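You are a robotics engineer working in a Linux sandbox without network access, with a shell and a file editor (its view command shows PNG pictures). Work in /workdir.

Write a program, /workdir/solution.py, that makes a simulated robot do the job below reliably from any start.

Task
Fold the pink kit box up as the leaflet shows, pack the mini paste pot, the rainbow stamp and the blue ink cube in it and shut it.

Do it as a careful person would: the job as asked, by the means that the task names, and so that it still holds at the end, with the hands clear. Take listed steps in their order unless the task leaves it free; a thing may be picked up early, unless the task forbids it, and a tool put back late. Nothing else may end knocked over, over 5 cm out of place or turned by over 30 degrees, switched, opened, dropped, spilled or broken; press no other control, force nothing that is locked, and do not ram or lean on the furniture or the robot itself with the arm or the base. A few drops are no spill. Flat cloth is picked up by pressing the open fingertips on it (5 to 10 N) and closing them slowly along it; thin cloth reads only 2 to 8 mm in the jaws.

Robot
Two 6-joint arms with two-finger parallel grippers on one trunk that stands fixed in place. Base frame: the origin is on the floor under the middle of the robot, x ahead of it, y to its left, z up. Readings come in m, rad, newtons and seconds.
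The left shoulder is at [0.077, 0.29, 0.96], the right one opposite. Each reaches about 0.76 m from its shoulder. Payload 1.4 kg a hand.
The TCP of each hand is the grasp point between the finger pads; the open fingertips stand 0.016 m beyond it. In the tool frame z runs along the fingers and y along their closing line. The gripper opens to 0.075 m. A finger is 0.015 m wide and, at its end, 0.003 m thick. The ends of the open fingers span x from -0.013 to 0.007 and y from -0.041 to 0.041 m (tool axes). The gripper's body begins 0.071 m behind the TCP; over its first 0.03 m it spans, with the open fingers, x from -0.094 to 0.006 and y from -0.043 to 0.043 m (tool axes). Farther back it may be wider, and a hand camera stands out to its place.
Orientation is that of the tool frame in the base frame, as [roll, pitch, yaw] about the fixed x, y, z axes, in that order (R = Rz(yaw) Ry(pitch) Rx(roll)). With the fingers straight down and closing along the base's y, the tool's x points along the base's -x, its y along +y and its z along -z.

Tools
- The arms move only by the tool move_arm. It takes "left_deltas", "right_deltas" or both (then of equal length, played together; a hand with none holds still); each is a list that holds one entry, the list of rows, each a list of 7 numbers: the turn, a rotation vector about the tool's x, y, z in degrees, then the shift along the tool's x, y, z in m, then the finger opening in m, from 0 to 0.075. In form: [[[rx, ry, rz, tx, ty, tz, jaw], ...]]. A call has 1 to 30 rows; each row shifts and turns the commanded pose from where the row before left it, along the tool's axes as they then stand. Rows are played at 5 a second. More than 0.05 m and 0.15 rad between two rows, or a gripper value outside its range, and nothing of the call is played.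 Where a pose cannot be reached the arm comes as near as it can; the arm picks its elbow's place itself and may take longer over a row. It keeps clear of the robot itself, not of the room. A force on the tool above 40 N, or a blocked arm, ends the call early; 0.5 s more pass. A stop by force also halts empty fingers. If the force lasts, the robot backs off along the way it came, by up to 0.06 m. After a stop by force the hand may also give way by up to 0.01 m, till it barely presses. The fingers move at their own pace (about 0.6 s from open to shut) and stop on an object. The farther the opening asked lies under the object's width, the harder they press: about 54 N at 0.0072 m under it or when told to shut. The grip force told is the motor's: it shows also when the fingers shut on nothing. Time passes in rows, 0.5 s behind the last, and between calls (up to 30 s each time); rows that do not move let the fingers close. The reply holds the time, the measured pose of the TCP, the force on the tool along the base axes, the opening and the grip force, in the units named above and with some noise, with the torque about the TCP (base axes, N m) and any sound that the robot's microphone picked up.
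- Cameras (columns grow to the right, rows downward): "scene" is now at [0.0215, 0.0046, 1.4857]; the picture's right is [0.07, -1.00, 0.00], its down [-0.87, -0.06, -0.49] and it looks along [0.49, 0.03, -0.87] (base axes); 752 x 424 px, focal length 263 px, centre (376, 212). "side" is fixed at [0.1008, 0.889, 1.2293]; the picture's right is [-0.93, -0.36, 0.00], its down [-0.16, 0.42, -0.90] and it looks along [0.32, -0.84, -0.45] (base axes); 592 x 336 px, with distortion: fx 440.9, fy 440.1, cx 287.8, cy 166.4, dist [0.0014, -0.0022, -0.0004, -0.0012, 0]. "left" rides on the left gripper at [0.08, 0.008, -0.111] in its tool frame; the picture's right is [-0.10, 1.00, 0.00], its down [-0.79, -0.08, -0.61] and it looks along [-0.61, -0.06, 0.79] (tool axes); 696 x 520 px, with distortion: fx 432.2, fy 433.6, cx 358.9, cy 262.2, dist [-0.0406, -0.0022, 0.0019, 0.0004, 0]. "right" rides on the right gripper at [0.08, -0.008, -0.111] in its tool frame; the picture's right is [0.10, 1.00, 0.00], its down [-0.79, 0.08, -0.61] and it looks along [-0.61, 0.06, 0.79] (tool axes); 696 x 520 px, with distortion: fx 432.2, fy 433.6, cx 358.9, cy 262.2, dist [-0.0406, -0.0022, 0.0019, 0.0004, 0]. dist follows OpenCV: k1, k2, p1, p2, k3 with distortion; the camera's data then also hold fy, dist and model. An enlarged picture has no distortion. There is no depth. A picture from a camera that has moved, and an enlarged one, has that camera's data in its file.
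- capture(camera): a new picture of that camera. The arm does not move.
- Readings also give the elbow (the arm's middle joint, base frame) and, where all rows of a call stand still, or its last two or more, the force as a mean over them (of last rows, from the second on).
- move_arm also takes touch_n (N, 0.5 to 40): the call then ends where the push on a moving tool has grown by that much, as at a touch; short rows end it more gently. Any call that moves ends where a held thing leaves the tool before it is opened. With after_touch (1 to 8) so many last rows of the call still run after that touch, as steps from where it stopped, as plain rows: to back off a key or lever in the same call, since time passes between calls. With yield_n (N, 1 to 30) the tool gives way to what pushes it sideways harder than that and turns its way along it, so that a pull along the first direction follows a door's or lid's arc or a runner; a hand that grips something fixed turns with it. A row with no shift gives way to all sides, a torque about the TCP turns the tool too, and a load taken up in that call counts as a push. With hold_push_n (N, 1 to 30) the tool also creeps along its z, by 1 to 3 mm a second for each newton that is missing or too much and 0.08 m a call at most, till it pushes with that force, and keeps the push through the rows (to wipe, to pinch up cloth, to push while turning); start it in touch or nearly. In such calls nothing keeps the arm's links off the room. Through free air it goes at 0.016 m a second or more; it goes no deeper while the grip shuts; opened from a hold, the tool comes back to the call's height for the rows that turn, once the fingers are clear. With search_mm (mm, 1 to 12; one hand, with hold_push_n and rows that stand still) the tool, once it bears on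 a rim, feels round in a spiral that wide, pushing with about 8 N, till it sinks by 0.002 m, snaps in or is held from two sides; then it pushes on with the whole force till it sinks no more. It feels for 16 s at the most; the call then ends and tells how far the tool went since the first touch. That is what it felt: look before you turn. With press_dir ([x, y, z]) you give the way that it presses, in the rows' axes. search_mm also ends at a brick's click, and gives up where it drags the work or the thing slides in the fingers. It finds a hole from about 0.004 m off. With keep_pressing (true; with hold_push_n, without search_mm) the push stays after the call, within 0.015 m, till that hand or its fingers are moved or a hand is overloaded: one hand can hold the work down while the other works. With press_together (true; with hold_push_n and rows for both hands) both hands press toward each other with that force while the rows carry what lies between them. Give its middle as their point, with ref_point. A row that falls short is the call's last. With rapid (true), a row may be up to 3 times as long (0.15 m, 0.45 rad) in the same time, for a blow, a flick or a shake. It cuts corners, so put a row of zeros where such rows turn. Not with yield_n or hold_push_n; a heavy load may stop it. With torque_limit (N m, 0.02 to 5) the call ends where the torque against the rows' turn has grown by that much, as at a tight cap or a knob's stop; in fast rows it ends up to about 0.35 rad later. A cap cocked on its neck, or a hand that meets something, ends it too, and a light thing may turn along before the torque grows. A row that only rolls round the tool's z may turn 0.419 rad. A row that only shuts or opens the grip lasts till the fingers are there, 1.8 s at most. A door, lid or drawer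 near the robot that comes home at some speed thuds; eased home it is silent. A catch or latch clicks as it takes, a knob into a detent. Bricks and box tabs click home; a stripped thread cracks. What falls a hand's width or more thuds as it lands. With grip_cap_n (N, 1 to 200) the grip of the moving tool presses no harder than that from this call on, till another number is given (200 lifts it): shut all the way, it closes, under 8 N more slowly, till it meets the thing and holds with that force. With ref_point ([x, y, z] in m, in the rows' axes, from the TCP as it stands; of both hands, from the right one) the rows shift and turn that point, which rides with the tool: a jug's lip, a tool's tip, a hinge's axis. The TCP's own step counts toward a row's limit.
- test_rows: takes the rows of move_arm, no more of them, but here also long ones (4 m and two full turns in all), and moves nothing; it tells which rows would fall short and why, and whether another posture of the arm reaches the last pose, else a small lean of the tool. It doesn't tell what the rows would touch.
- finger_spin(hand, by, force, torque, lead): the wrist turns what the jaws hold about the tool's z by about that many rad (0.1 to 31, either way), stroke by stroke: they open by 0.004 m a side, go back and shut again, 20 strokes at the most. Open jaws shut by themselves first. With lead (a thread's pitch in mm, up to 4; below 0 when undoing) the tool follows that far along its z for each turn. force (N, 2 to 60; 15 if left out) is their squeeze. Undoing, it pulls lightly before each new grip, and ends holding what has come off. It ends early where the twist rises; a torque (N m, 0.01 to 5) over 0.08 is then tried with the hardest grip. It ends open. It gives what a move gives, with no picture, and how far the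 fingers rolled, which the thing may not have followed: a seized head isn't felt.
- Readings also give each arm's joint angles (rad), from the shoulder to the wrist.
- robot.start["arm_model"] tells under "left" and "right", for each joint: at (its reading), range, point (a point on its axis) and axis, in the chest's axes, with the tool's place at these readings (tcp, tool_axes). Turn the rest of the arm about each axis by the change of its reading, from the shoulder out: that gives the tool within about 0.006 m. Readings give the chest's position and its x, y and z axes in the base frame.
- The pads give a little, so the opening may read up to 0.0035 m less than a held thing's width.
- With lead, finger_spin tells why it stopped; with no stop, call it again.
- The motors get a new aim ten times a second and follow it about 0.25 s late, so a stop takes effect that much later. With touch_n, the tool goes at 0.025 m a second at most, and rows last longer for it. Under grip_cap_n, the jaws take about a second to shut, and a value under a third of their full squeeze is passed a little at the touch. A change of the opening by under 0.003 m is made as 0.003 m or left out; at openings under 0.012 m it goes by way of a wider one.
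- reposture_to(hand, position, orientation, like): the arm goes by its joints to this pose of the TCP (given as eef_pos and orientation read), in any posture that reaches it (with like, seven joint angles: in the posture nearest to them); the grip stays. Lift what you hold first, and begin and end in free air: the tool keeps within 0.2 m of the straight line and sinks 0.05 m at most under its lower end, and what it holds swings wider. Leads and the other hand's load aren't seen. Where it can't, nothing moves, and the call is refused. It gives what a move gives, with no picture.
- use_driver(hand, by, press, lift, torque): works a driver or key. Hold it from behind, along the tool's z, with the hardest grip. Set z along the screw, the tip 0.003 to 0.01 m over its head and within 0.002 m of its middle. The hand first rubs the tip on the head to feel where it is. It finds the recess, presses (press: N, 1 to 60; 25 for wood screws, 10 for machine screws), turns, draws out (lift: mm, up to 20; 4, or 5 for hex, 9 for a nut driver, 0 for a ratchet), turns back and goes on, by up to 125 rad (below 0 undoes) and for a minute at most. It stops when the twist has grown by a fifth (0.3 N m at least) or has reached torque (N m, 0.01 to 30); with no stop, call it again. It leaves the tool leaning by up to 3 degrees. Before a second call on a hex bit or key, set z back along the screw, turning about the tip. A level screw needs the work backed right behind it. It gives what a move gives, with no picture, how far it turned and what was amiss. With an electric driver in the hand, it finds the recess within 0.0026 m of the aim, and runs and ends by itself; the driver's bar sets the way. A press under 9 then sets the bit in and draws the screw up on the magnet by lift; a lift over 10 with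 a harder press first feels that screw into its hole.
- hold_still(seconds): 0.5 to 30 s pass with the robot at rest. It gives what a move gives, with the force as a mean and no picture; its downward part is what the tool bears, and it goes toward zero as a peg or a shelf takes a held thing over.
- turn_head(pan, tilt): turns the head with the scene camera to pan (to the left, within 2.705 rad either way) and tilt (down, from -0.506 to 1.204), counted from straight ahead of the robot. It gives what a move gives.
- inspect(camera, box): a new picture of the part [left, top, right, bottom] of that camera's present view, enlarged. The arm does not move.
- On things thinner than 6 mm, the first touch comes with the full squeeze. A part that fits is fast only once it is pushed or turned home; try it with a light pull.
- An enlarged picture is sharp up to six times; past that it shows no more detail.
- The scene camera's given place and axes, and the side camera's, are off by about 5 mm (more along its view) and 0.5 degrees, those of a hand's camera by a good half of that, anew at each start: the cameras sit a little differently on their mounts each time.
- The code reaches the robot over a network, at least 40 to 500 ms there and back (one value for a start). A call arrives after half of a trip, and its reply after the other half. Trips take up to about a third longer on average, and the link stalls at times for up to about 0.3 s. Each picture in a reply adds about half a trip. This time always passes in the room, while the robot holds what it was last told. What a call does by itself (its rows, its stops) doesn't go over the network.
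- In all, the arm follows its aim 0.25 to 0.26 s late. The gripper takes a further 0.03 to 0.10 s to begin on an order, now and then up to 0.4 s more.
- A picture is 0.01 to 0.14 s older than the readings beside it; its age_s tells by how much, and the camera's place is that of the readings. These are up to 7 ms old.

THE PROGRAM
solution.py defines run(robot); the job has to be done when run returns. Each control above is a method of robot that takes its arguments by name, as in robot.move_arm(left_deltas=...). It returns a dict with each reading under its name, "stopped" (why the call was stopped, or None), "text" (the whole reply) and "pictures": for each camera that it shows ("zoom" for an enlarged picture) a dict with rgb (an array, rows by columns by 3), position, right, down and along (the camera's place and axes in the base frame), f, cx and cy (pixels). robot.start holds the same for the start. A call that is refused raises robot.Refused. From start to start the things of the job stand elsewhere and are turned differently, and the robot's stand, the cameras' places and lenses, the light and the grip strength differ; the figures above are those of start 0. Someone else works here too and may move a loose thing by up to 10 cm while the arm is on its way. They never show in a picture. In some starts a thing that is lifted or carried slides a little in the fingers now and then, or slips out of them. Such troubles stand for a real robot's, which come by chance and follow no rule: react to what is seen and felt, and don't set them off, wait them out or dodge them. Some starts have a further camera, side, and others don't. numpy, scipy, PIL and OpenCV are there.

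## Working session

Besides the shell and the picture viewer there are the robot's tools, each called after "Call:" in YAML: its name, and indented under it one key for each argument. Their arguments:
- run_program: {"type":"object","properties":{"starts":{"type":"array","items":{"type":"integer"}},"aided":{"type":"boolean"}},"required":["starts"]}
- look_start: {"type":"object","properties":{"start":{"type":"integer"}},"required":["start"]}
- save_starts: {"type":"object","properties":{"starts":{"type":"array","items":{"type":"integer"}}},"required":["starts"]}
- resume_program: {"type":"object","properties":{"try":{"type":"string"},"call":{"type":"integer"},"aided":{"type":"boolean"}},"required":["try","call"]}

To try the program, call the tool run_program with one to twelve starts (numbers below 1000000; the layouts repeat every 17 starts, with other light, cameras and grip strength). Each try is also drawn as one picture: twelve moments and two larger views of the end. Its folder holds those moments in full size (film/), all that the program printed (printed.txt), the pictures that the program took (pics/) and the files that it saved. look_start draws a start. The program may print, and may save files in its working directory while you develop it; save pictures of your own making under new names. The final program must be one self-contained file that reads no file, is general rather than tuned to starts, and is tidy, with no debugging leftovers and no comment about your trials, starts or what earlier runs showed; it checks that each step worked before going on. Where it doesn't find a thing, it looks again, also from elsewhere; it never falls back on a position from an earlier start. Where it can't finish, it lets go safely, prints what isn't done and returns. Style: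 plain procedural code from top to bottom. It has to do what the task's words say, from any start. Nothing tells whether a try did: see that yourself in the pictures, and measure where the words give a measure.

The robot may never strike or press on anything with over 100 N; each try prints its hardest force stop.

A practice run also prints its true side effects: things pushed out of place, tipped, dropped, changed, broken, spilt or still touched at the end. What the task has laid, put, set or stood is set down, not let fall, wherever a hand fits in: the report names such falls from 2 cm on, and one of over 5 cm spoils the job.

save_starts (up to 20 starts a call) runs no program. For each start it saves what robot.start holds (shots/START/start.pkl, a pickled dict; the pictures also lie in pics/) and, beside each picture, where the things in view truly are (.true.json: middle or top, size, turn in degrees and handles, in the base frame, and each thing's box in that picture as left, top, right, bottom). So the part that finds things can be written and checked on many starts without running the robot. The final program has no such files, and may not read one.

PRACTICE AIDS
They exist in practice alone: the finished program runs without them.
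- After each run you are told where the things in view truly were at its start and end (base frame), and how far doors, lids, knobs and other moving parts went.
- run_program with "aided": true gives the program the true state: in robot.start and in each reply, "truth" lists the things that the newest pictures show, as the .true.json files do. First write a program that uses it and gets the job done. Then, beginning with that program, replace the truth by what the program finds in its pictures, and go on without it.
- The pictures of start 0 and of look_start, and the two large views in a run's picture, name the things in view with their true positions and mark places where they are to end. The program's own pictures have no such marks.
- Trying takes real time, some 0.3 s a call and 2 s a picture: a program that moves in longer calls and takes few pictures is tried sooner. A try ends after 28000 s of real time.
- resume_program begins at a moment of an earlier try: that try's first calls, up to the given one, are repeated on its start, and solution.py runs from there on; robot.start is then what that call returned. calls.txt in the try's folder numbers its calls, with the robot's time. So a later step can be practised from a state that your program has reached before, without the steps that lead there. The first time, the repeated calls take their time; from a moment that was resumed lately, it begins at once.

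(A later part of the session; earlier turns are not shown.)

```bash
cd /workdir; cat dev/act.py
```

```text
# ---- moves -----------------------------------------------------------------------------
def posture(h, G):
    a = S['arm'][h]; return ik(a, G, quick_ik(h, G)[0])[0]
def joint_path(qs, step=0.08):
    out = []
    for a, b in zip(qs[:-1], qs[1:]):
        n = int(np.abs(b - a).max() / step) + 1; out += [a + (b - a) * i / n for i in range(1, n + 1)] + [b]
    return np.array(out[:-1])
def travel(h, G, jaw=None):
    """Swing through free air to the pose G, by way of other postures where something stands between."""
    a = S['arm'][h]; jaw = a['jaw'] if jaw is None else jaw; near = cloud(); rival = swept(other(h), aim(other(h)), S['arm'][other(h)]['jaw'])
    def clearance(Q, least=-1):
        P = fkb(a, Q); balls = arm_balls(P, quick_ik(h, P)[2], jaw)
        fixed = np.minimum(room_gap(h, Q, P, balls), balls[:, TIPS, 2].min(1) - S['board'][2, 3] - 0.004)
        if (fixed < least).any(): return fixed
        gap, apart = gaps(P, balls, jaw, near, rival).T
        return np.minimum.reduce([fixed + np.maximum(0, fixed - 0.003), gap, apart / 2 - 0.007])
    def about(q):
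        M = fk(a, q); R = M[:3, :3]
        home = Y * np.sign(a['pt'][0][1])
        C = [moved(poses(turn, M[:3, 3]), dz * Z + dy * home - back * R[:, 2]) for dy, back in ((0, 0), (0, 0.05), (0.12, 0)) for dz in (0, 0.05, 0.11, 0.18) for turn in (R, R @ Rv(rv(R.T @ DOWN) / 2))]
        Q = np.vstack([quick_ik(h, np.array(C[2:] + [REST[h]]))[0], q + np.random.default_rng(0).normal(size=(80, 6)) * [0.35, 0.3, 0.3, 0.3, 0.3, 0.4]])
        return [v for v in Q if margin(a, v) > 0.07 and 0.2 < v[4] < 2.9 and clearance(v[None])[0] > 0.015][:30]
    nodes = [a['aim'], posture(h, G)]; ends = clearance(np.array(nodes)); known = {}
    def price(i, j):
        if (i, j) not in known:
            Q = joint_path([nodes[i], nodes[j]], 0.04); own = (ends - 0.002 + 0.02 * np.maximum(0, cdist(Q, nodes[:2], 'chebyshev') - 0.2)).min(1)
            gap = clearance(Q, np.minimum(0.003, own))
            known[i, j] = 200 * max(0, (np.minimum(0.02, own) - gap).max()) if (gap >= np.minimum(0.003, own)).all() else np.inf
        return known[i, j]
    way = [0, 1]; score = price(0, 1)
    if score > 0:
        nodes += about(nodes[0]); n = len(nodes); nodes += about(nodes[1]); far = cdist(*[np.array(nodes) * [2, 2, 2, 1, 1, 0.5]] * 2, 'chebyshev') + 0.1; score += far[0, 1]
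        ways = [[0, i, 1] for i in range(2, len(nodes))] + [[0, i, j, 1] for i in range(2, n) for j in range(n, len(nodes))]
        for w in sorted(ways, key=lambda w: far[w[:-1], w[1:]].sum()):
            total = far[w[:-1], w[1:]].sum()
            for i, j in [(w[0], w[1]), (w[-2], w[-1]), (w[1], w[2])][:len(w) - 1]:
                if total < score: total += price(i, j)
            if total < score: way, score = w, total
    if score == np.inf: note('ends', ends, len(nodes)); raise Trouble('the %s hand finds no free way' % h)
    if jaw < a['jaw'] - 0.003: grip(**{h: jaw})
    run_joints({h: list(joint_path([nodes[i] for i in way]))}, {h: jaw}, True)
def leave(h, skip=()):
    """Draw a hand away from the box along the freest straight line."""
    A = aim(h); jaw = S['arm'][h]['jaw']; near = cloud(skip)
    a, b, d = grid([-0.8, -0.4, 0, 0.4, 0.8], [-0.8, -0.4, 0, 0.4, 0.8], [0.05, 0.08]); way = np.c_[a, b, -np.ones(len(a))] @ A[:3, :3].T
    way = np.vstack([way, way + Z]); way *= np.r_[d, d][:, None] / np.linalg.norm(way, axis=1)[:, None]
    G = moved(A, way[:, None] * np.array([0.15, 0.3, 0.5, 0.75, 1])[:, None]); gap = hand_gap(G, jaw, near[np.linalg.norm(near - A[:3, 3], axis=1) < 0.25])
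    cost = (np.maximum(0, [0.004, 0.006, 0.01, 0.015, 0.025] - gap) * [600, 400, 200, 100, 100]).sum(1) + np.where(way[:, 2] < 0, np.inf, 0) + 0.3 * np.tile(np.hypot(a, b), 2)
    line(**{h: G[choose('draw back', h, G, jaw, cost, need=-0.01, near=near), -1]})
def rest(h):
    if np.abs(aim(h) - REST[h]).max() > 0.01: travel(h, REST[h])
REST = {'left': T(DOWN, [0.25, 0.46, 1.0]), 'right': T(DOWN, [0.25, -0.33, 1.0])}
def on_board(P):
    """How far the points lie inside the board's rim."""
    return (BOARD - np.abs(tf(inv(S['board']), P)[..., :2])).min(-1)
BOARD = np.array([0.16, 0.4])
def crease(name):
    """A point on a panel's crease, the way out from it, the way along it, and the panel's width; all in the flat frame."""
    _, at, out, shape = PANELS[name]; width = ((np.array(shape) - at) @ out).max(); out = np.r_[out, 0]
    return np.r_[at, CARD / 2], out, np.cross(out, Z), width
def panel(name):
    return S['things'][name] if name in SIZES else frames(S['B'], S['ang'])[name]
def look_again(name, *hands, most=0.02):
    """Look from close by; gives the shift that a plan for this panel or thing needs."""
    was = panel(name); look(*hands); off = np.linalg.norm(tf(panel(name), DOTS[name]) - tf(was, DOTS[name]), axis=1).max()
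    if off > most: raise Trouble('the %s lies %.0f mm from where it was expected' % (name, 1000 * off))
    return panel(name) @ inv(was)
def pin_plan(h, name, rival, states=()):
    """Where shut fingers best hold a flat panel down, clear of the other arm's coming motion."""
    R, lean = stances(49); at, out, along, _ = crease(name)
    s, r, k = grid(np.arange(-2, 3) * 0.025, np.arange(-2, 3) * 0.025 if name == 'floor' else [0.02, 0.028], range(len(R))); k = k.astype(int)
    P = tf(panel_path(name, [state()])[0], at + s[:, None] * along + r[:, None] * out + CARD / 2 * Z); G = poses(R[k], P + 0.003 * Z, BALL); G = np.stack([moved(G, 0.075 * Z), G], 1)
    apart = cdist(G[:, 1, :3, :3] @ [-0.03, 0, -0.11] + G[:, 1, :3, 3], rival[::3, :3]).min(1) if len(rival) else 1
    cost = lean[k] / 40 + 6 * np.hypot(s, r) + 25 * np.maximum(0, 0.17 - apart) + np.where(on_board(P) < 0.012, np.inf, 0)
    i, score = best(h, G, 0, cost, [cloud([name]), np.vstack([cloud([name], *s) for s in [state(), *states]])], rival=rival)
    return G[i], score
def with_pin(hands, G, jaw, cost, near, states=(), name='floor'):
    """The best of the motions G that leaves the other hand room to hold a panel: score, hand, index and the other hand's poses."""
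    found = (np.inf, None, 0, None); body = (G[:, G.shape[1] // 2] @ [-0.044, 0, -0.15, 1])[:, 1] - S['B'][1, 3]
    for h in hands:
        across = np.maximum(0, 0.15 + body * (1 if h == 'right' else -1)); tried = set()
        for shy in (2, 12, 40):
            i, score = best(h, G, jaw, cost + shy * across, near, 0.002, [], 30); score -= shy * across[i]
            if score >= found[0] or i in tried: continue
            P, more = pin_plan(other(h), name, swept(h, G[i], jaw), states); tried.add(i)
            if score + more < found[0]: found = (score + more, h, i, P)
    return found
def pin(h, G, force=16):
    line(**{h: moved(G[1], 0.008 * Z)}, step=0.02); line(**{h: G[1]}, step=0.004); line(**{h: [G[1]] * 3}, push={h: -force * Z})
def unpin(h):
    line(**{h: [aim(h)] * 3}); line(**{h: moved(aim(h), 0.075 * Z)}, step=0.02)
BALL = np.array([0.001, 0, 0.0125])
def pinches(name, along, depth, slant):
    """Grips on a panel's faces, in the flat frame: `along` its crease, `depth` from it, fingers at a slant; both ways round."""
    at, out, axis, _ = crease(name); along, depth, slant, flip = grid(along, depth, slant, [0, 180])
    R = turns(Z, slant) @ np.array([axis, Z, -out]).T @ turns(Z, flip)
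    return poses(R, at + along[:, None] * axis + depth[:, None] * out), along, depth, slant
def state(B=None, ang={}):
    return (S['B'] if B is None else B), {**S['ang'], **ang}
def panel_path(name, states):
    return np.array([frames(B, ang)[name] for B, ang in states])
def hold_motions(name, states, grips):
    """Motions that take a panel as it now is and bring it through the states, and the points that they have to keep clear of."""
    states = [state()] + states; G = panel_path(name, states) @ grips[:, None]
    return np.concatenate([backed(G[:, :1], 0.05), G], 1), [cloud(FRONT if name in FRONT else [name], *s) for s in states[:1] + states]
def can_follow(h, states):
    name, held = S['held'][h]; G, near = hold_motions(name, states, held[None])
    return best(h, G[:, 1:], 0.006, 0, near[1:], 0.001)[1] < 6
def grasp(h, name, G, jaw=0.03, most=0.02):
    travel(h, backed(G, 0.045), jaw); G = look_again(name, h, most=most) @ G
    line(**{h: backed(G, 0.032)}); settle(h, tol=0.0015); line(**{h: G}, step=0.007); settle(h, tol=0.0015)
    grip(**{h: 0}); took(h, name); rep(h, 'held')
def hold(wall, states, hands=H, y=None):
    """Have a wall in a grip that can bring the box through the states; a grip that will not do is changed."""
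    for h in list(S['held']):
        if can_follow(h, states): return h
        let_go(h); rest(h); look()
    grips, cost = wall_grips(wall); G, near = hold_motions(wall, states, grips)
    if y is not None: cost = cost + 25 * np.abs(grips[:, 1, 3] - y)
    (i, score), h = min([(best(h, G, 0.012, cost, near, 0.002, []), h) for h in hands], key=lambda plan: plan[0][1]); note('hold', wall, h, score)
    if score == np.inf: raise Trouble('no hand finds a grip on the ' + wall)
    rest(other(h)); grasp(h, wall, G[i, 1])
    return h
def follow(states, push={}, step=0.012, turn=4):
    """Bring the box through the states with the hands that hold it."""
    ways = {h: [] for h in S['held']}
    for B, ang in states:
        n = int(max(abs(ang[k] - S['ang'][k]) for k in ang) / 8 + np.degrees(np.linalg.norm(rv(B[:3, :3].T @ S['B'][:3, :3]))) / 8) + 1
        mid = [(T(S['B'][:3, :3] @ Rv(rv(S['B'][:3, :3].T @ B[:3, :3]) * t), S['B'][:3, 3] * (1 - t) + B[:3, 3] * t), {k: S['ang'][k] * (1 - t) + ang[k] * t for k in ang}) for t in np.arange(1, n + 1) / n]
        for h, (name, held) in S['held'].items(): ways[h] += list(panel_path(name, mid) @ held)
        S['B'], S['ang'] = B, dict(ang)
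    line(step=step, turn=turn, push=push, **ways)
def let_go(h):
    name = S['held'].pop(h)[0]; line(**{h: [aim(h)] * 2}); grip(**{h: 0.024}); leave(h)
def dwell(seconds):
    if not S.get('fake'): take(S['robot'].hold_still(seconds=seconds)); S['calls'] += 1
def bear(h, push, way):
    """Add to a hand's push until its fingertip has truly come as far along `way` as it is aimed."""
    for _ in range(4):
        short = -miss(h) @ way
        if abs(short) < 0.001: break
        push = push + way * np.clip(200 * short + 0.5 * np.sign(short), -2, 2); line(**{h: [aim(h)] * 2}, push={h: push})
    return push
def unit(v):
    return v / np.maximum(1e-9, np.linalg.norm(v, axis=-1, keepdims=True))
def dot(a, b):
    return (a * b).sum(-1, keepdims=True)
def sweep_plans(ear, end):
    """Motions in which shut fingers come down beside an ear of an upright side and push it round to `end`."""
    at, out, axis, width = crease(ear); deg = np.linspace(S['ang'][ear], end, 10); states = [state(ang={ear: a}) for a in deg]; F = panel_path(ear, states)
    R, lean = stances(43, 8); high = 0.009 * np.sign(F[0, 2, :3] @ axis); r, k = grid([0.032, 0.041], range(len(R))); k = k.astype(int); R, lean = R[k], lean[k]
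    n = F[:, :3, 2]; face = np.einsum('sij,nj->nsi', F[:, :3, :3], at + r[:, None] * out + high * axis) + F[:, :3, 3]
    up = -R[:, None, :, 2]; slope = np.maximum(0, -dot(R[:, None, :, 0], n)); over = np.maximum(0, dot(up, n))
    ball = face - (0.005 + 0.017 * slope + 0.018 * over) * n; start = ball[:, :1] - 0.012 * n[0]
    G = poses(R[:, None], np.concatenate([start + 0.05 * up, start, ball], 1), BALL)
    cost = lean / 40 + 50 * (0.041 - r) + 2 * slope.max((1, 2)) + 3 * slope[:, -1, 0] + 3 * over.max((1, 2))
    return G, cost, n * np.minimum(1.2, (deg - deg[0]) / 25)[:, None], n, states
def fold_ear(ear, end):
    """Push an ear well past its place and keep it there a while, as the other hand holds the box by its floor or its front wall."""
    G, cost, push, way, states = sweep_plans(ear, end); some = [0, 1, 5, 8, 11]; P = None
    near = [cloud()] * 2 + [cloud([ear], *states[j - 2]) for j in some[2:]]
    if S['held']: h = 'left'; i, score = best(h, G[:, some], 0, cost, near, 0.002)
    else: score, h, i, P = with_pin(H, G[:, some], 0, cost, near, states[-1:])
    if score == np.inf: raise Trouble('the hands find no way to fold the ' + ear)
    G, g = G[i], other(h); note('sweep', ear, h, score)
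    if S.get('dry'): S['ang'][ear] = 0.56 * end; return
    if P is not None: rest(g)
    travel(h, G[0], 0)
    if P is not None: travel(g, P[0], 0)
    D = look_again(PANELS[ear][0], h); G = D @ G
    if P is not None: pin(g, moved(P, (D @ P[1] - P[1])[:3, 3] * [1, 1, 0]))
    line(**{h: G[1]}); settle(h, tol=0.0015); line(**{h: list(G[2:])}, step=1, push={h: push}); rep(h, 'end')
    bear(h, push[-1], way[-1]); rep(h, 'borne'); dwell(5)
    back = [j for j in range(8, -1, -1) if states[j + 1][1][ear] > 0.56 * end - 8]
    line(**{h: list(G[2:][back])}, step=1, push={h: push[back] * np.linspace(0.7, 0, len(back))[:, None]})
    S['ang'][ear] = 0.56 * end; line(**{h: backed(aim(h), 0.045)}, step=0.015)
    if P is not None: unpin(g)
    rest(h)
def raised(name, deg, wall):
    """The state in which a panel lies where it is and the rest of the box is turned up about its crease; a held side stays upright."""
    ang = {**S['ang'], name: deg}; B = frames(S['B'], S['ang'])[name] @ inv(frames(np.eye(4), ang)[name])
    if wall.endswith('side') and name.endswith('side'): ang[wall] = 75 - 0.8 * deg
    return moved(B, max(0, S['board'][2, 3] - tf(B, DOTS['floor'])[:, 2].min()) * Z), ang
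def prefold(name, walls, deg):
    """Give a flat panel its first bend: one hand holds it down while the other lifts the rest of the box by a wall."""
    def plan(hands, wall, grips, cost):
        for most in range(deg, 43, -8):
            states = [raised(name, a, wall) for a in np.linspace(S['ang'][name], most, 7)]; G, near = hold_motions(wall, states[2::2], grips)
            score, h, i, P = with_pin(hands, G, 0.012, cost, near, states[2::2], name)
            if score < 7: break
        return score + (deg - most) / 6, h, wall, G[i, 1], P, states, most
    plans = [plan([h], wall, held[None], np.zeros(1)) for h, (wall, held) in S['held'].items()]
    if not plans or plans[0][0] > 8:
        for h, (wall, _) in list(S['held'].items()): bend(h, wall); rest(h); look()
        plans = [plan(H, wall, *wall_grips(wall)) for wall in walls]
    score, h, wall, G, P, states, most = min(plans, key=lambda p: p[0]); g = other(h); kept = 0.52 * most; note('prefold', name, h, wall, score, most)
    if score == np.inf: raise Trouble('the hands find no way to lift the ' + name)
    if S.get('dry'): S['ang'][name] = kept; return
    rest(g); was = S['B']
    if h not in S['held']: grasp(h, wall, G)
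    travel(g, P[0], 0); look_again(name, g); D = S['B'] @ inv(was)
    states = [raised(name, a, wall) for a in np.linspace(S['ang'][name], most, 7)]; took(h, wall)
    pin(g, moved(P, (D @ P[1] - P[1])[:3, 3] * [1, 1, 0])); follow(states); rep(h, 'raised'); dwell(2)
    follow([s for s in states[-2::-1] if s[1][name] > kept] + [raised(name, kept, wall)]); unpin(g); rest(g)
    follow([(B, {**ang, name: kept}) for B, ang in states[::-1] if ang[name] < kept]); rep(h, 'down')
    return h
```

```bash
cd /workdir; cat dev/job1.py dev/job2.py
```

```text
# ---- the sides --------------------------------------------------------------------------
def overhang(y):
    return -BOARD[0] - tf(inv(S['board']) @ S['B'], np.stack([0 * y - 0.1332, y, 0 * y], -1))[..., 0]
def slide_blank(way):
    """Draw the blank toward the robot by its far edge."""
    B = S['B']; y, lean, out = grid(np.arange(-0.08, 0.095, 0.015), np.arange(0, 50, 6), [0.005, 0.008, 0.012]); jaw = 0.05
    R = B[:3, :3] @ turns(Y, -lean) @ DOWN; at = [0.004, 0, 0.016]; P = lambda x, z, dy=0: tf(B, np.c_[x + 0 * y, y + dy, z + 0 * y])
    G = np.stack([poses(R, P(0.1332 + out, 0.035), at), poses(R, P(0.1332 + out, 0), at), poses(R, P(0.1352 - way, 0), at)], 1)
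    inside = np.minimum(on_board(P(0.1332 + out, 0, -jaw / 2)), on_board(P(0.1332 + out, 0, jaw / 2)))
    cost = lean / 30 + 15 * np.abs(y - 0.04) + 150 * (0.012 - out) + np.where(inside < 0.002, np.inf, 0)
    plans = {h: best(h, G, jaw, cost, cloud(PANELS), rival=[]) for h in H}; h = min(H, key=lambda h: plans[h][1])
    if plans[h][1] == np.inf: raise Trouble('no hand reaches the far edge of the blank')
    i = plans[h][0]; G = G[i]; note('slide', h, way, y[i], lean[i], out[i]); rest(other(h)); travel(h, G[0], jaw)
    G = look_again('floor', h, most=0.006) @ G; B = S['B']
    line(**{h: moved(G[1], 0.005 * Z)}); settle(h); line(**{h: [G[1]] * 3}, push={h: -4 * Z}); push = B[:3, :3] @ [-3, 0, -4]; goal = G[2]
    for _ in range(3):
        line(**{h: goal}, step=0.004, push={h: push}); short = (tf(here(h), at) - tf(G[2], at)) @ B[:3, 0]
        if short < 0.004: break
        goal = moved(goal, -min(short, 0.012) * B[:3, 0])
    line(**{h: [moved(here(h), 0.004 * Z)] * 2}); line(**{h: moved(aim(h), 0.04 * Z)}, step=0.02)
    S['B'] = moved(B, -way * B[:3, 0])
LIFT_JAW = 0.04
def lift_plans():
    """Motions in which the inner face of the outer finger raises the near side by its overhanging edge."""
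    B = S['B']; y, lean, slant, flip = grid(np.arange(-0.06, 0.061, 0.02), [11, 16, 21], np.arange(-36, 37, 12), [0, 180])
    R = B[:3, :3] @ turns(Y, -lean) @ turns(X, slant) @ turns(Z, 90 + flip) @ DOWN
    at = np.c_[0 * y + 0.001, -np.sign(R[:, :, 1] @ B[:3, 0]) * LIFT_JAW / 2, 0 * y + 0.0095]
    t = np.radians((90 - lean)[:, None] * np.linspace(0, 1, 13)); x = -0.081 - 0.0525 * np.c_[np.full((len(y), 2), 1.15), np.cos(t)]
    z = np.c_[0 * y + 0.04, 0 * y, 0.0525 * np.sin(t)] + 0.0005
    G = poses(R[:, None], tf(B, np.stack([x, y[:, None] + 0 * x, z], -1)), at[:, None])
    cost = (21 - lean) / 15 + np.abs(slant) / 30 + 10 * np.abs(y) + np.where(overhang(y) < 0.009, np.inf, 60 * np.maximum(0, 0.015 - overhang(y)))
    return G, cost, lean, y
def lift_near_side(G, lean, P):
    h = 'right'; travel(h, G[0], LIFT_JAW); travel('left', P[0], 0); G = look_again('floor', h, most=0.006) @ G; B = S['B']; pin('left', P, 18)
    line(right=moved(G[1], 0.008 * Z)); settle(h); line(right=G[1], step=0.003)
    t = np.radians(np.linspace(0, 90 - lean, 13)); squeeze = np.minimum(7.5, 4.5 * np.tan(np.maximum(0, np.radians(68 - lean) - t))); bend = np.minimum(2.8, 10 * t)
    F = np.c_[squeeze * np.cos(t) + bend * np.sin(t), 0 * t, bend * np.cos(t) - squeeze * np.sin(t)] @ B[:3, :3].T
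    line(right=G[2], step=0.002, push={h: F[0] / 3}); line(right=[G[2]] * 3, push={h: F[0]})
    line(right=list(G[3:]), step=0.02, push={h: F[1:]}); rep(h, 'up')
    S['ang']['left side'] = 90 - lean; deep = backed(G[-1], -0.02)
    line(right=deep, step=0.004, push={h: F[-1] / 2 + 2 * deep[:3, 2]}); rep(h, 'deep')
    line(right=moved(deep, np.sign(G[0, :3, 1] @ B[:3, 0]) * G[0, :3, 1] * (0.001 - LIFT_JAW / 2)), step=0.0041, jaws={h: [0.032, 0.024, 0.016, 0, 0]}, push={h: F[-1] / 2})
    grip(right=0); took(h, 'left side'); rep(h, 'shut'); unpin('left'); rest('left')
def took(h, name):
    """Note how a hand, as it truly stands, holds a panel."""
    a = S['arm'][h]; a['aim'] = a['q']; a['push'] = np.zeros(3)
    if S['r'][h + '_finger_gap'] < 0.0005 and not S.get('fake'): S['held'].pop(h, None); raise Trouble('the %s hand holds nothing of the %s' % (h, name))
    G = inv(panel(name)) @ aim(h); y = Z * np.sign(G[2, 1])
    S['held'][h] = (name, poses(Rv(np.cross(G[:3, 1], y)) @ G[:3, :3], np.r_[G[:2, 3], CARD / 2 + 0.0023 * (name == 'front wall')]))
def wall_grips(name):
    G, along, depth, slant = pinches(name, np.arange(-0.06, 0.061, 0.015), [0.036], np.arange(-50, 51, 10))
    if name == 'front wall': G = moved(G, 0.0023 * Z)
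    return G, np.abs(slant) / 40 + 8 * np.abs(along)
def capture_plans(name, gain):
    """Motions in which open jaws come over a side's edge, steeper than it by `gain` degrees, and bend it up as they shut."""
    grips, along, _, slant = pinches(name, np.arange(-0.06, 0.061, 0.015), [0.04], np.arange(-50, 51, 10)); end = S['ang'][name] + gain
    edge = np.r_[np.array(PANELS[name][2]) * 0.1332, CARD / 2]; jaws = np.linspace(0.027 * np.tan(np.radians(gain)), 0, 6)
    E = (S['B'] @ fold(name, end - np.degrees(np.arctan(jaws / 0.027))) @ np.r_[edge, 1])[:, :3]; F = S['B'] @ fold(name, end)
    G = moved((F @ grips)[:, None], E - E[-1] + F[:3, 2] * jaws[:, None] / 2)
    return np.concatenate([backed(G[:, :1], 0.045), G], 1), grips, np.abs(slant) / 35 + 10 * np.abs(along), jaws
def capture_plan(name, hands, gains, states):
    """The best way to take a side and bring it through the states: score, hand, gain, poses and openings."""
    found = (np.inf,); near = [cloud([name, 'floor'])] * 3 + [cloud([name], *s) for s in states]; F = panel_path(name, states)
    for gain in gains:
        G, grips, cost, jaws = capture_plans(name, gain); P = np.concatenate([G[:, [0, 1, -1]], F @ grips[:, None]], 1); cost = cost + gain / 12
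        for h in hands:
            if gain / 12 > found[0]: break
            i, score = best(h, P, np.r_[[jaws[0] + 0.016] * 2, np.full(1 + len(F), 0.004)], cost, near, 0.002, None if len(hands) == 1 else [], 30)
            if score < found[0]: found = (score, h, gain, G[i], jaws)
    return found
def capture(name, h, gain, G, jaws):
    travel(h, G[0], np.clip(jaws[0] + 0.016, 0.03, 0.075)); G = look_again(name, h, most=0.01) @ G
    line(**{h: backed(G[1], 0.03)}); settle(h, tol=0.0015); line(**{h: G[1]}, step=0.006); settle(h, tol=0.002); rep(h, 'over')
    if gain > 5: line(**{h: list(G[1:])}, step=1, jaws={h: np.where(jaws < 0.012, 0, jaws)})
    grip(**{h: 0}); S['ang'][name] += gain; took(h, name); rep(h, 'captured')
def fold_side(name):
    """Take a side and turn it as far past upright as an arm can."""
    for end in (140, 125, 110):
        score, *plan = capture_plan(name, H, range(0, 31, 6), [state(ang={name: a}) for a in (90, (90 + end) / 2, end)])
        if score < 10: break
    else: raise Trouble('no hand finds a way to fold the ' + name)
    note('side', name, end, score, *plan[:2])
    if S.get('dry'): S['ang'][name] = 0.57 * end; return
    rest(other(plan[0])); capture(name, *plan); bend(plan[0], name); rest(plan[0])
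def tipped(B, s, deg, lift=0, pivot=0.081):
    """The box's pose with its side s raised by turning it about the other crease."""
    return moved(B @ poses(rot(Y, -s * deg), np.array([-s * pivot, 0, 0]), [-s * pivot, 0, 0]), lift * Z)
def seesaw_plans():
    """Motions in which shut fingers press the overhanging edge down, so that the blank tips up; and the blank's pose then."""
    B = S['B']; ends = overhang(np.array([-0.08, 0.08])); deg = np.degrees(np.arcsin(0.008 / max(ends.max(), 0.012))) - 2
    up = S['board'] @ tipped(np.eye(4), 1, deg, 0, BOARD[0]) @ inv(S['board']) @ B
    R, lean = stances(25); y, k = grid(np.arange(-0.07, 0.071, 0.02), range(len(R))); k = k.astype(int); P = np.c_[0 * y - 0.1285, y, 0 * y + CARD]
    G = poses(R[k, None], np.stack([tf(B, P) + 0.04 * Z, tf(B, P), tf(up, P), tf(B, P) + 0.03 * Z, tf(B, P) + [0.02, -0.15, 0.06]], 1) + 0.0035 * Z, BALL)
    return G, lean[k] / 20 + 200 * (ends.max() - overhang(y)) + 8 * np.abs(y + 0.03), up
def first_side():
    """Slide the blank over the board's edge, then get hold of one side: the near one by its edge, or else the far one by tipping it up."""
    def plans():
        G, cost, lean, _ = lift_plans(); score, _, i, P = with_pin(['right'], G[:, [0, 1, 8, 14]], LIFT_JAW, cost, cloud(PANELS))
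        note('lift', score); return score, G[i], lean[i], P
    def after(way):
        B = S['B']; S['B'] = moved(B, -way * S['board'][:3, 0]); score = plans()[0]; S['B'] = B
        return score
    for _ in range(6):
        score, *plan = plans(); way = 0.016 - overhang(np.array(-0.04))
        if score < 7: lift_near_side(*plan); return 'right'
        if way < 0.004 or after(way) > 6:
            way = 0.018 - overhang(np.array([-0.08, 0.08])).max()
            if way < 0.003: break
        slide_blank(way); rest('left'); rest('right'); look()
    else: raise Trouble("the blank does not slide over the board's edge")
    G, cost, up = seesaw_plans(); B = S['B']; skip = ['left side', 'left front ear', 'left back ear']
    G = G[choose('tip the blank up', 'right', G, 0, cost, [cloud(skip)] * 2 + [cloud(skip, up)] * 3)]
    travel('right', G[0], 0); look_again('floor', 'right', most=0.004); line(right=moved(G[1], 0.006 * Z)); settle('right'); line(right=[G[1], G[2]], step=0.002, push={'right': -3 * Z}); line(right=[G[2]] * 3, push={'right': -6 * Z})
    S['B'] = up; rep('right', 'tipped'); look()
    score, *plan = capture_plan('right side', ['left'], range(36, 69, 4), [state(ang={'right side': 75})]); note('capture', score, *plan[:2])
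    if score == np.inf: raise Trouble('the left hand finds no way to take the far side')
    capture('right side', *plan)
    line(right=[aim('right')] * 2); line(right=list(G[3:])); rest('right')
    return 'left'
def placement():
    """Where the box is best folded: square to the robot, on the board, and clear of what stands about."""
    x, y, yaw = grid(np.arange(0.35, 0.46, 0.01), np.arange(-0.04, 0.2, 0.01), np.arange(18, 37, 3))
    B = poses(turns(Z, yaw), np.c_[x, y, 0 * x + S['board'][2, 3]]); at = lambda P: np.array(P) @ np.swapaxes(B[:, :3, :3], 1, 2) + B[:, None, :3, 3]
    inside = on_board(at([[0.081, 0.02, 0], [-0.081, 0.02, 0], [0, -0.0845, 0], [0, 0.0845, 0]])).min(1)
    u, v, _ = tf(inv(S['board']), at([[0.1222, 0.276, 0], [0.0615, 0.3422, 0], [0.1332, -0.14, 0], [0.1332, 0.14, 0], [-0.0615, 0.3422, 0]])).T
    P = np.einsum('nji,nkj->nki', B[:, :3, :3], np.array([M[:3, 3] for M in S['things'].values()]) - B[:, None, :3, 3])
    crowded = (cdist(P.reshape(-1, 3)[:, :2], footprint([np.eye(4)])).min(1) < 0.041).reshape(len(B), -1).sum(1)
    cost = 0.5 * crowded + ((x - 0.385) / 0.025) ** 2 + ((y - 0.05) / 0.04) ** 2 + ((yaw - 24) / 6) ** 2 + np.where((inside < 0.012) | (u.max(0) > 0.19) | (v.max(0) > 0.42), np.inf, 0)
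    note('place', *[v[cost.argmin()] for v in (x, y, yaw)])
    return B[cost.argmin()]
def carry(wall, B):
    """Take the box by a wall and set it down at B."""
    ang = {wall: max(S['ang'][wall], 75)}
    states = [state(moved(S['B'], 0.008 * Z), ang), state(moved(B, 0.008 * Z), ang), state(B, ang)]
    for h in list(S['held']):
        if not can_follow(h, states): bend(h, wall); rest(h); look(); return carry(wall, B)
    h = hold(wall, states); follow(states); rep(h, 'placed')
def bend(h, name):
    """Turn the held side as far as the arm allows, bring it back to where it will stay, and let go."""
    for deg in range(144, 85, -6):
        if can_follow(h, [state(ang={name: a}) for a in (80, (80 + deg) / 2, deg)]): break
    note('bend', deg); follow([state(ang={name: deg})], {h: -5 * Z}); rep(h, 'bent'); dwell(8 if deg > 130 else 2)
    follow([state(ang={name: max(62, 0.56 * deg)})], {h: -2 * Z}); let_go(h); S['ang'][name] = 0.56 * deg
def view(h, target, far=0.3):
    """Bring a hand's camera over a point, with open fingers."""
    R, lean = stances(49); C = nominal_mount(h); aim_ = unit(C[:3, :3] @ [0, -0.2, 1]); way = R @ aim_
    G = poses(R, target - far * way, C[:3, 3])[:, None]; cost = 6 * (1 + way[:, 2]) + 0.2 * np.abs(quick_ik(h, G)[0][:, 0] - S['arm'][h]['aim']).max(1)
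    travel(h, G[choose('look', h, G, 0.075, cost, need=0.02), 0], 0.075)
# ---- the loose things --------------------------------------------------------------------
def thing_grips(name):
    """Grips from above in a thing's own frame, how far askew each may be set on, their cost, and the width between the fingers."""
    turn, lean, askew = grid(np.arange(0, 360, 15 if name == POT else 90), np.r_[-53, -50, np.arange(-48, 49, 6), 50, 53], [0] if name == POT else [-20, -10, 0, 10, 20])
    width = np.where(turn % 180, *SIZES[name][:2]); height = 0.013 + max(0, S['board'][2, 3] - S['things'][name][2, 3]); R = turns(Z, turn) @ turns(Y, lean) @ DOWN
    G = poses(R, height * Z - 0.012 * R[:, :, 2] * [1, 1, 0] * (np.abs(lean)[:, None] > 45), [-0.001, 0, 0.008])
    return G, poses(turns(Z, askew), 0 * G[:, :3, 3]), np.abs(lean) / 20 + np.abs(askew) / 12 + 50 * (width - 0.035), width, width + 0.024 + 0.0004 * np.abs(askew)
def shift_plan(name, spots, cost):
    """The best way to pick a thing up and set it on one of the spots: score, hand, poses for both ends, width and opening, and its new place."""
    grips, askew, price, width, jaw = thing_grips(name); near = cloud([name]); G = S['things'][name] @ askew @ grips; found = (np.inf,)
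    G = np.stack([moved(backed(G, 0.02), 0.07 * Z), backed(G, 0.045), G], 1)
    for h in H:
        ok = np.flatnonzero(quick_ik(h, G)[1].min(1) > 0.07); ok = ok[np.argsort(price[ok])[:80]]
        scores = price[ok] + np.array([best(h, G[i:i + 1], jaw[i], 0, near, 0.002, [])[1] for i in ok])
        for first, i in sorted(zip(scores, ok))[:14]:
            if first >= found[0]: break
            P = spots @ grips[i]; P = np.stack([moved(P, 0.085 * Z), P], 1); j, score = best(h, P, width[i] + 0.014, cost, near, 0.004, [], 20)
            if first + score < found[0]: found = (first + score, h, G[i], P[j], width[i], min(0.075, jaw[i]), spots[j])
    return found
def shift_thing(name, score, h=None, G=None, P=None, width=0, jaw=0, spot=None):
    if score == np.inf: raise Trouble('no hand finds a way to move the ' + name)
    note('move', name, h, score, np.degrees(np.arccos(-G[2, 2, 2])), spot[:2, 3].round(2))
    rest(other(h)); travel(h, G[1], jaw); G = look_again(name, h, most=0.008) @ G
    line(**{h: backed(G[2], 0.028)}); settle(h, tol=0.0015); line(**{h: G[2]}, step=0.007); settle(h, tol=0.002); squeeze(h, 15); rep(h, 'grip')
    if abs(S['r'][h + '_finger_gap'] - width) > 0.006 and not S.get('fake'): raise Trouble('the grip on the %s is amiss' % name)
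    line(**{h: G[0]}, step=0.015); S['things'][name] = moved(spot, -Z); travel(h, P[0]); S['things'][name] = spot
    line(**{h: moved(P[1], 0.008 * Z)}, step=0.015); settle(h, tol=0.002); line(**{h: moved(P[1], -0.002 * Z)}, step=0.004); rep(h, 'down')
    squeeze(h, 200, width + 0.014); line(**{h: P[0]}, step=0.015)
def footprint(boxes):
    return np.vstack([tf(B, DOTS[n]) for B in boxes for n in PANELS])[::2, :2]
def in_way(zone):
    return [name for name in SIZES if cdist([S['things'][name][:2, 3]], zone).min() < 0.04]
def set_aside(name, zone):
    """Move a thing away from where the flat blank is to go."""
    u, v, yaw = grid(np.arange(-0.135, 0.136, 0.015), np.arange(-0.375, 0.1, 0.015), np.arange(0, 360, 30))
    spots = S['board'] @ poses(turns(Z, yaw), np.c_[u, v, 0 * u]); room = cdist(spots[:, :2, 3], zone).min(1)
    apart = cdist(spots[:, :2, 3], [M[:2, 3] for n, M in S['things'].items() if n != name]).min(1); k = (room > 0.05) & (apart > 0.06)
    reach = np.maximum(0, cdist(spots[k, :2, 3], [S['arm'][h]['pt'][0][:2] for h in H]).min(1) - 0.42)
    shift_thing(name, *shift_plan(name, spots[k], 25 * (np.maximum(0, 0.09 - room[k]) + np.maximum(0, 0.09 - apart[k]) + reach)))
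def packed(name):
    return np.abs(tf(inv(S['B']), S['things'][name][:3, 3]))[:2].max() < 0.07
def pack(name):
    x, y, yaw = grid([-0.033, 0.033], [-0.028, 0.036], np.arange(0, 360, 15)); spots = S['B'] @ poses(turns(Z, yaw), np.c_[x, y, 0 * x + CARD])
    k = cdist(spots[:, :2, 3], [M[:2, 3] for n, M in S['things'].items() if n != name]).min(1) > 0.052
    plan = shift_plan(name, spots[k], np.abs((yaw[k] + 45) % 90 - 45) / 60)
    if plan[0] < 4.5: shift_thing(name, *plan)
    else: set_aside(name, cloud(SIZES)[:-1, :2])
```

```bash
cd /workdir; cat dev/job3.py dev/job4.py dev/job5.py
```

```text
# ---- the front wall -----------------------------------------------------------------------
def on_face(name, ang, r):
    """The point of a panel's outer face that lies r from the middle of its crease, in the box's frame."""
    at, out, _, _ = crease(name)
    return tf(frames(np.eye(4), {**S['ang'], **ang})[name], at + r * out - CARD / 2 * Z)
def leaning(point, lean):
    """A tool that stands on a point and leans toward the box's front, with its fingers shutting across the front wall."""
    return T(rot(X, lean) @ DOWN, point)
def variants(P, most=30):
    """The motion P shifted along the wall, slanted and turned about, with the cost of each."""
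    along, slant, flip = grid([-0.04, -0.02, 0, 0.02], np.arange(-most, most + 1, 10), [0, 180])
    G = moved(np.array(P) @ poses(turns(Y, slant) @ turns(Z, flip), np.zeros((len(flip), 3)), [0.001, 0, 0.015])[:, None], along[:, None, None] * X)
    return S['B'] @ G, 15 * np.abs(along) + np.abs(slant) / 20
def rolled(a, b):
    top = min(0.85 * b, 97)
    return {'front wall': a, 'wall top': top, 'inner wall': b - top}
def front_angles():
    return S['ang']['front wall'], S['ang']['wall top'] + S['ang']['inner wall']
FRONT = ['front wall', 'wall top', 'inner wall', 'left front ear', 'right front ear']
def roll_plans():
    """Shut fingers push the front wall up and roll the inner wall over it."""
    a, b = front_angles(); steps = [(t, b) for t in np.linspace(a, 72, 4)] + [(90, t) for t in np.linspace(b, 150, 9)]
    P = [leaning(on_face('inner wall', rolled(a, b), 0.02), np.interp(b, [20, 150], [55, 12])) for a, b in steps]
    P = [moved(P[0], [0, -0.045, 0.04]), moved(P[0], [0, -0.045, -0.003])] + P
    b = np.radians([0, 0] + [b for _, b in steps]); push = np.c_[0 * b, np.cos(b), -np.sin(b)] * np.interp(range(len(b)), [2, 3, 6, 8], [0, 1.2, 1.2, 8])[:, None]
    return *variants(P), push @ S['B'][:3, :3].T
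def squeeze_plans(a, b):
    """One finger pushes the front wall up; the other then draws the inner wall down against it."""
    P = [leaning(on_face('front wall', rolled(t, b), 0.03), np.interp(t, [a, 90], [max(38, 92 - a), 38])) @ T(np.eye(3), [0, 0.035, 0]) for t in np.linspace(a, 90, 4)]; jaws = [0.07] * 6
    P = [backed(moved(P[0], -0.008 * Y), 0.06), moved(P[0], -0.008 * Y)] + P
    for b, r, low in ((80, 0.033, 0.03), (95, 0.033, 0.028), (110, 0.033, 0.026), (125, 0.034, 0.024), (140, 0.034, 0.022), (155, 0.035, 0.02), (168, 0.035, 0.018)):
        inner, outer = on_face('inner wall', rolled(90, b), r), on_face('front wall', rolled(90, b), low); span = inner - outer
        P.append(leaning((inner + outer) / 2, np.degrees(np.arctan2(span[2], span[1])))); jaws.append(np.linalg.norm(span))
    return *variants(P), np.array(jaws)
def roll_front():
    h = 'right'; wall = 'left side'; G, cost, push = roll_plans(); some = [0, 1, 2, 6, 9, 12, 14]
    G = G[choose('roll the inner wall', h, G[:, some], 0, cost, [cloud()] + [cloud(FRONT)] * 6, 0.002, [])]
    Q, cost, jaws = squeeze_plans(50, 85); Q = Q[choose('squeeze the front wall', h, Q, jaws, cost + np.abs(quick_ik(h, Q[:, -1])[0] - quick_ik(h, G[-1])[0])[:, 5], cloud(FRONT), 0.002, [])]
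    grips, cost = wall_grips(wall); up = [state(ang={wall: 89.5})]; P, near = hold_motions(wall, up, grips)
    j = choose('brace', 'left', P, 0.012, cost + 30 * np.maximum(0, 0.03 - grips[:, 1, 3]), near, 0.002, np.vstack([swept(h, G[some], 0), swept(h, Q[::2], jaws[::2])]))
    done = {**{n: 90 for n in FRONT}, 'left side': 90, 'right side': 90}
    if S.get('dry'): S['ang'].update(done); return
    rest(h); was = S['B']; grasp('left', wall, P[j, 1]); follow([state()], {'left': -12 * Z})
    travel(h, G[0], 0); look_again('floor', h, most=0.008); G, Q = S['B'] @ inv(was) @ G, S['B'] @ inv(was) @ Q; line(right=G[1]); settle(h, tol=0.002); line(right=list(G[2:6]), step=1, push={h: push[2:6]}); rep(h, 'up')
    follow([state(ang={wall: 89.5})], {'left': -12 * Z}); rep('left', 'braced')
    for k in range(6, len(G), 3): line(right=list(G[k:k + 3]), step=1, turn=20, push={h: push[k:k + 3]})
    bear(h, push[-1], unit(push[-1])); rep(h, 'borne'); dwell(2)
    line(right=list(G[-2:-6:-1]), step=1, turn=20, push={h: push[-2:-6:-1] * [[0.6], [0.4], [0.2], [0]]}); line(right=moved(G[-5], 0.05 * Z), step=0.015); rep(h, 'off')
    S['ang'].update(rolled(50, 85)); travel(h, Q[0], jaws[0]); Q = look_again('floor', h, most=0.008) @ Q; line(right=Q[1]); settle(h, tol=0.002); rep(h, 'at'); inward = S['B'][:3, 1]
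    line(right=list(Q[2:6]), step=1, turn=20, push={h: np.outer([0, 2, 3, 4], inward)}); rep(h, 'up')
    for k in range(6, len(Q)):
        line(right=Q[k], step=0.006, jaws={h: jaws[k]}, push={h: 3 * inward - np.interp(k, [6, 9, 12], [1, 4, 1]) * Z})
    rep(h, 'squeezed'); S['ang'].update(done); seat(h); leave(h); let_go('left')
def squeeze(h, newton, jaw=0):
    send({h: [(S['arm'][h]['cmd'], jaw)]}, grip_cap_n=newton)
def seat(h):
    """Squeeze the doubled wall shut, then draw its inner half down into the slots with a light grip."""
    squeeze(h, 200); dwell(1); rep(h, 'shut'); took(h, 'front wall'); line(**{h: [aim(h)] * 2})
    squeeze(h, 12); dwell(1); line(**{h: [aim(h)] * 3}, push={h: -12 * Z}); line(**{h: [aim(h)] * 3}, push={h: -22 * Z}); dwell(1); rep(h, 'down')
    line(**{h: [aim(h)] * 3}); squeeze(h, 200, 0.02); rep(h, 'open'); del S['held'][h]
# ---- the lid ---------------------------------------------------------------------------------
def tray_at(yaw, pitch=0):
    """The tray's pose while the lid is worked on: on the board before the robot, or tipped onto its front edge."""
    p = np.array([0.38, 0.03, 0]); p += S['board'][:3, 0] * max(0, -0.095 - tf(inv(S['board']), p)[0]); B = poses(rot(Z, yaw) @ rot(X, pitch), p)
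    return moved(B, (S['board'][2, 3] + 0.003 * (pitch > 0) - tf(B, DOTS['floor'] - CARD / 2 * Z)[:, 2].min()) * Z)
TWISTS = {'right lid wing': ((-0.062, 0.038, 90, 1), [(25, 0, 87, 0, 20), (25, 0, 65, 15, 90), (28, 0, 47, 28, 166)], (27, 0, 28, 12, 93), 8),
          'left lid wing': ((0.059, 0.039, -78, 0), [(25, 0, 48, 14, 75), (25, 0, 53, 14, 166)], (25, 0, 26, 8, 93), 8),
          'flap': ((0.007, 0.029, 30, 1), [(15, 0, 30, 8, 70), (5, 0, 25, 8, 115)], (5, 0, 22, 8, 60), 2)}
def twist(name):
    """The right hand tips the tray so that the left one can pinch a wing or the flap, and turn it well past its place."""
    (along, depth, slant, flip), way, kept, seconds = TWISTS[name]; now = dict(S['ang']); pinch = pinches(name, [along], [depth], [slant])[0][flip]
    at = lambda yaw, pitch, back, lid, deg: state(tray_at(yaw, pitch), {'back wall': back, 'lid': lid, name: deg})
    way = [at(*w) for w in way if w[4] > now[name] or w[4] == 20]; pitch = np.clip((15 if now[name] > 60 else 29) + 0.3 * (22 - now['back wall']), 10, 35)
    shown = state(tray_at(25, pitch)); lifted = [state(moved(S['B'], 0.004 * Z)), state(moved(tray_at(25), 0.004 * Z)), shown]
    hold('front wall', lifted + [way[-1]], ['right']); rest('left'); follow([state(moved(S['B'], 0.004 * Z)), lifted[1], shown]); look('left'); rep('right', 'shown')
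    grasp('left', name, panel(name) @ pinch, 0.04)
    if now[name] > 60: way = way[-1:]
    elif now['back wall'] < 10: way = [at(25, 0, 35, 0, S['ang'][name])] + way
    follow(way); rep('left', 'turned'); dwell(seconds)
    follow([at(*kept)]); del S['held']['left']; grip(left=0.02); line(left=backed(aim('left'), 0.045))
    S['ang'].update({'back wall': 22, 'lid': 7})
def pokes(states, depth):
    """Motions in which shut fingers, at a steady lean, stay against the lid's outer face `depth` from its crease; their cost, and the way they push."""
    at, out, axis, _ = crease('lid'); F = panel_path('lid', states); n = F[:, :3, 2]; R, lean = stances(61)
    s, k = grid([-0.02, 0, 0.02], range(len(R))); k = k.astype(int); R, lean = R[k], lean[k]
    P = np.einsum('sij,nsj->nsi', F[:, :3, :3], at + depth[:, None] * out + s[:, None, None] * axis) + F[:, :3, 3]
    facing = np.einsum('ni,si->ns', R[:, :, 2], n); off = 0.0043 + 0.03 * np.maximum(0, 0.3 - facing)
    cost = lean / 60 + 8 * np.abs(s) + 3 * np.maximum(0, 0.7 - facing[:, -1]) + 6 * np.maximum(0, -0.1 - facing[:, 0]) + 2 * np.abs(R[:, :, 0] @ S['B'][:3, 1])
    return poses(R[:, None], P - off[..., None] * n, BALL), cost, n
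def tuck_plans():
    """Motions in which the side of a shut finger takes the flap's tip round without slipping, and then stands on the front wall."""
    states = [state(ang={'flap': t}) for t in np.linspace(S['ang']['flap'], 106, 6)]; tip = (panel_path('flap', states) @ [0, 0.3422, CARD / 2, 1])[:, :3]; B = S['B']
    lean, slant, flip = grid([14, 20], [-20, -10, 0, 10, 20], [0, 180]); R = B[:3, :3] @ turns(X, lean) @ turns(Y, slant) @ turns(Z, flip) @ DOWN
    G = poses(R[:, None], tip[None], np.c_[0 * lean + 0.001, 0.0045 * np.sign(R[:, :, 1] @ B[:3, 1]), 0 * lean + 0.003][:, None])
    end = poses(R, np.tile(tf(B, [0, -0.0765, 0.0605]), (len(R), 1)), BALL)
    G = np.concatenate([moved(G[:, :1], 0.02 * Z - 0.025 * B[:3, 1]), moved(G[:, :1], -0.012 * B[:3, 1]), G, end[:, None]], 1)
    return G, np.abs(slant) / 20 + lean / 40, [cloud()] * 2 + [cloud(['flap'], *s) for s in states + states[-1:]]
def shut_lid():
    """The left fingertip brings the lid up and over, the right one guides the flap in, and the left one presses the lid home."""
    at = lambda back, lid: state(ang={'back wall': back, 'lid': lid}); b, l = S['ang']['back wall'], S['ang']['lid']; was = S['B']
    states = [at(b + (90 - b) * t, l + (24 - l) * t) for t in np.linspace(0, 1, 7)] + [at(90, t) for t in (30, 36, 42, 48, 55, 62, 67, 72, 76, 80, 85, 90)]
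    G, cost, n = pokes(states, np.interp(range(len(states)), [6, 12], [0.142, 0.115])); some = [0, 3, 6, 10, 12, 18]; start = backed(moved(G[:, :1], -0.012 * n[0]), 0.05)
    i = choose('shut the lid', 'left', np.concatenate([start, G[:, some]], 1), 0, cost, [cloud()] + [cloud(['lid'], *states[j]) for j in some], 0.001, []); G, start = G[i], start[i, 0]
    grips, cost = wall_grips('front wall'); P, near = hold_motions('front wall', states[6:7], grips)
    P = P[choose('hold the tray', 'right', P, 0.012, cost, near, 0.002, swept('left', G[some[:3]], 0)), 1]
    grasp('right', 'front wall', P); follow([state()], {'right': -10 * Z}); travel('left', start, 0); look_again('lid', 'left'); D = S['B'] @ inv(was); G = D @ G
    line(left=backed(D @ start, -0.05))
    for a, b in ((0, 4), (4, 7)): line(left=list(G[a:b]), step=0.012, push={'left': n[b - 1]})
    S['ang'].update({'back wall': 90, 'lid': 24}); rep('left', 'rise'); let_go('right'); rest('right')
    for a, b, push in ((7, 9, 1.5), (9, 11, 1.5), (11, 13, 0.8)):
        line(left=list(G[a:b]), step=0.008, push={'left': push * n[b]}); rep('left', 'fall')
        if np.linalg.norm(miss('left')) > 0.012: raise Trouble('the lid jams')
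    S['ang']['lid'] = 62; was = S['B']; look('right'); Q, cost, near = tuck_plans(); i = choose('tuck the flap in', 'right', Q, 0, cost, near, 0.001)
    travel('right', Q[i, 0], 0); look_again('flap', 'right'); Q = tuck_plans()[0][i]; G = S['B'] @ inv(was) @ G; y = S['B'][:3, 1]
    line(right=Q[1]); settle('right', tol=0.0015)
    for k, push in ((2, 0.5), (4, 1.5), (6, 2.5)): line(right=list(Q[k:k + 2]), step=0.004, push={'right': push * y}); rep('right', 'flap')
    line(left=list(G[13:15]), right=[between(Q[7], Q[8], 0.5), Q[8]], step=0.004, push={'right': 2.5 * y, 'left': -2 * Z}); rep('right', 'end'); bear('right', 2.5 * y, y)
    line(left=list(G[15:17]), step=0.003, push={'left': -4 * Z}); rep('left', 'in')
    line(right=moved(aim('right'), 0.01 * Z - 0.03 * y), step=0.005)
    line(left=list(G[17:]), step=0.003, push={'left': -5 * Z}); line(left=[G[-1]] * 3, push={'left': -12 * Z}); rep('left', 'pressed'); dwell(3)
    line(left=[G[-1]] * 2); line(left=moved(G[-1], 0.05 * Z), step=0.005); S['ang'].update({'lid': 92, 'flap': 88})
# ---- the job ---------------------------------------------------------------------------------
SIDES = ['right side', 'left side']
def hands_off():
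    """Ease off, let go and bring both hands to rest."""
    for h in H:
        a = S['arm'][h]
        if np.abs(aim(h) - REST[h]).max() < 0.01: continue
        if a.get('push', np.zeros(3)).any(): line(**{h: [aim(h)] * 2})
        if h in S['held']: let_go(h)
        elif hand_gap(aim(h), a['jaw'], cloud()) < 0.012:
            squeeze(h, 200, min(0.075, S['r'][h + '_finger_gap'] + 0.02)); leave(h)
    for h in sorted(H, key=lambda h: -aim(h)[2, 3]): rest(h)
def ensure(what, done, step, keep=False):
    """Do a step until it is seen to be done."""
    for _ in range(S.get('tries', 4)):
        if done(): return mark(what)
        try:
            note('==', what); step()
            if keep: rest('left')
            else: hands_off()
        except Trouble as trouble:
            print('%s: %s' % (what, trouble)); hands_off()
        look(*H)
    if not done(): raise Trouble(what)
    mark(what)
def start_sides(place):
    """Get hold of one side, carry the blank to its place by it, and give the other side its first bend."""
    flat, up = sorted(SIDES, key=S['ang'].get)
    if S['ang'][up] < 25: up = S['held'][first_side()][0]; flat, = set(SIDES) - {up}
    elif S['ang'][up] < 58: fold_side(up); look(*H)
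    carry(up, place)
    if S['ang'][flat] < 22: prefold(flat, [up], 68)
    for h in list(S['held']): bend(h, S['held'][h][0])
def raise_front():
    if S['ang']['front wall'] < 15:
        states = [raised('front wall', a, 'front wall') for a in np.linspace(S['ang']['front wall'], 48, 7)]
        h = hold('left side', states[3::3], H, -0.03); states = [raised('front wall', a, 'front wall') for a in np.linspace(S['ang']['front wall'], 48, 7)]
        follow(states, {h: -4 * Z}); rep(h, 'raised'); dwell(2); follow([(B, {**ang, 'front wall': max(24, ang['front wall'])}) for B, ang in states[-2::-1]]); rep(h, 'down')
        hands_off(); look(*H)
    roll_front()
def refold(ear):
    hold('front wall', [state()], ['right']); follow([state()], {'right': -8 * Z}); fold_ear(ear, 166); follow([state()])
def do_job():
    ang = lambda name: S['ang'][name]
    if max(ang(n) for n in SIDES) < 25:
        place = S['place'] = placement(); slid = moved(S['B'], -max(0, 0.02 - overhang(np.array(-0.04))) * S['board'][:3, 0])
        zone = footprint([between(S['B'], slid, t) for t in (0, 0.5)] + [between(slid, place, t) for t in np.linspace(0, 1, 5)])
        for name in SIZES: ensure('clear the ' + name, lambda: name not in in_way(zone), lambda: set_aside(name, zone))
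    if min(ang(n) for n in SIDES) < 22:
        place = S['place']; ensure('start the sides', lambda: min(ang(n) for n in SIDES) > 22, lambda: start_sides(place))
    if ang('front wall') < 15:
        if ang('right front ear') < 20:
            for name in SIDES: ensure('fold the ' + name, lambda: ang(name) > 75, lambda: fold_side(name))
        for name in ('right front ear', 'right back ear', 'left front ear', 'left back ear'): ensure('fold the ' + name, lambda: ang(name) > 70, lambda: fold_ear(name, 145))
    ensure('roll the front wall', lambda: ang('front wall') > 86 and front_angles()[1] > 172, raise_front)
    for name in ('right back ear', 'left back ear'): ensure('refold the ' + name, lambda: ang(name) > 87, lambda: refold(name), True)
    for name, least in (('right lid wing', 90), ('left lid wing', 90), ('flap', 52)): ensure('fold the ' + name, lambda: ang(name) > least, lambda: twist(name), name != 'flap')
    for name in SIZES: ensure('pack the ' + name, lambda: packed(name), lambda: pack(name))
    ensure('shut the lid', lambda: ang('lid') > 87 and ang('back wall') > 85 and ang('flap') > 75, shut_lid)
```

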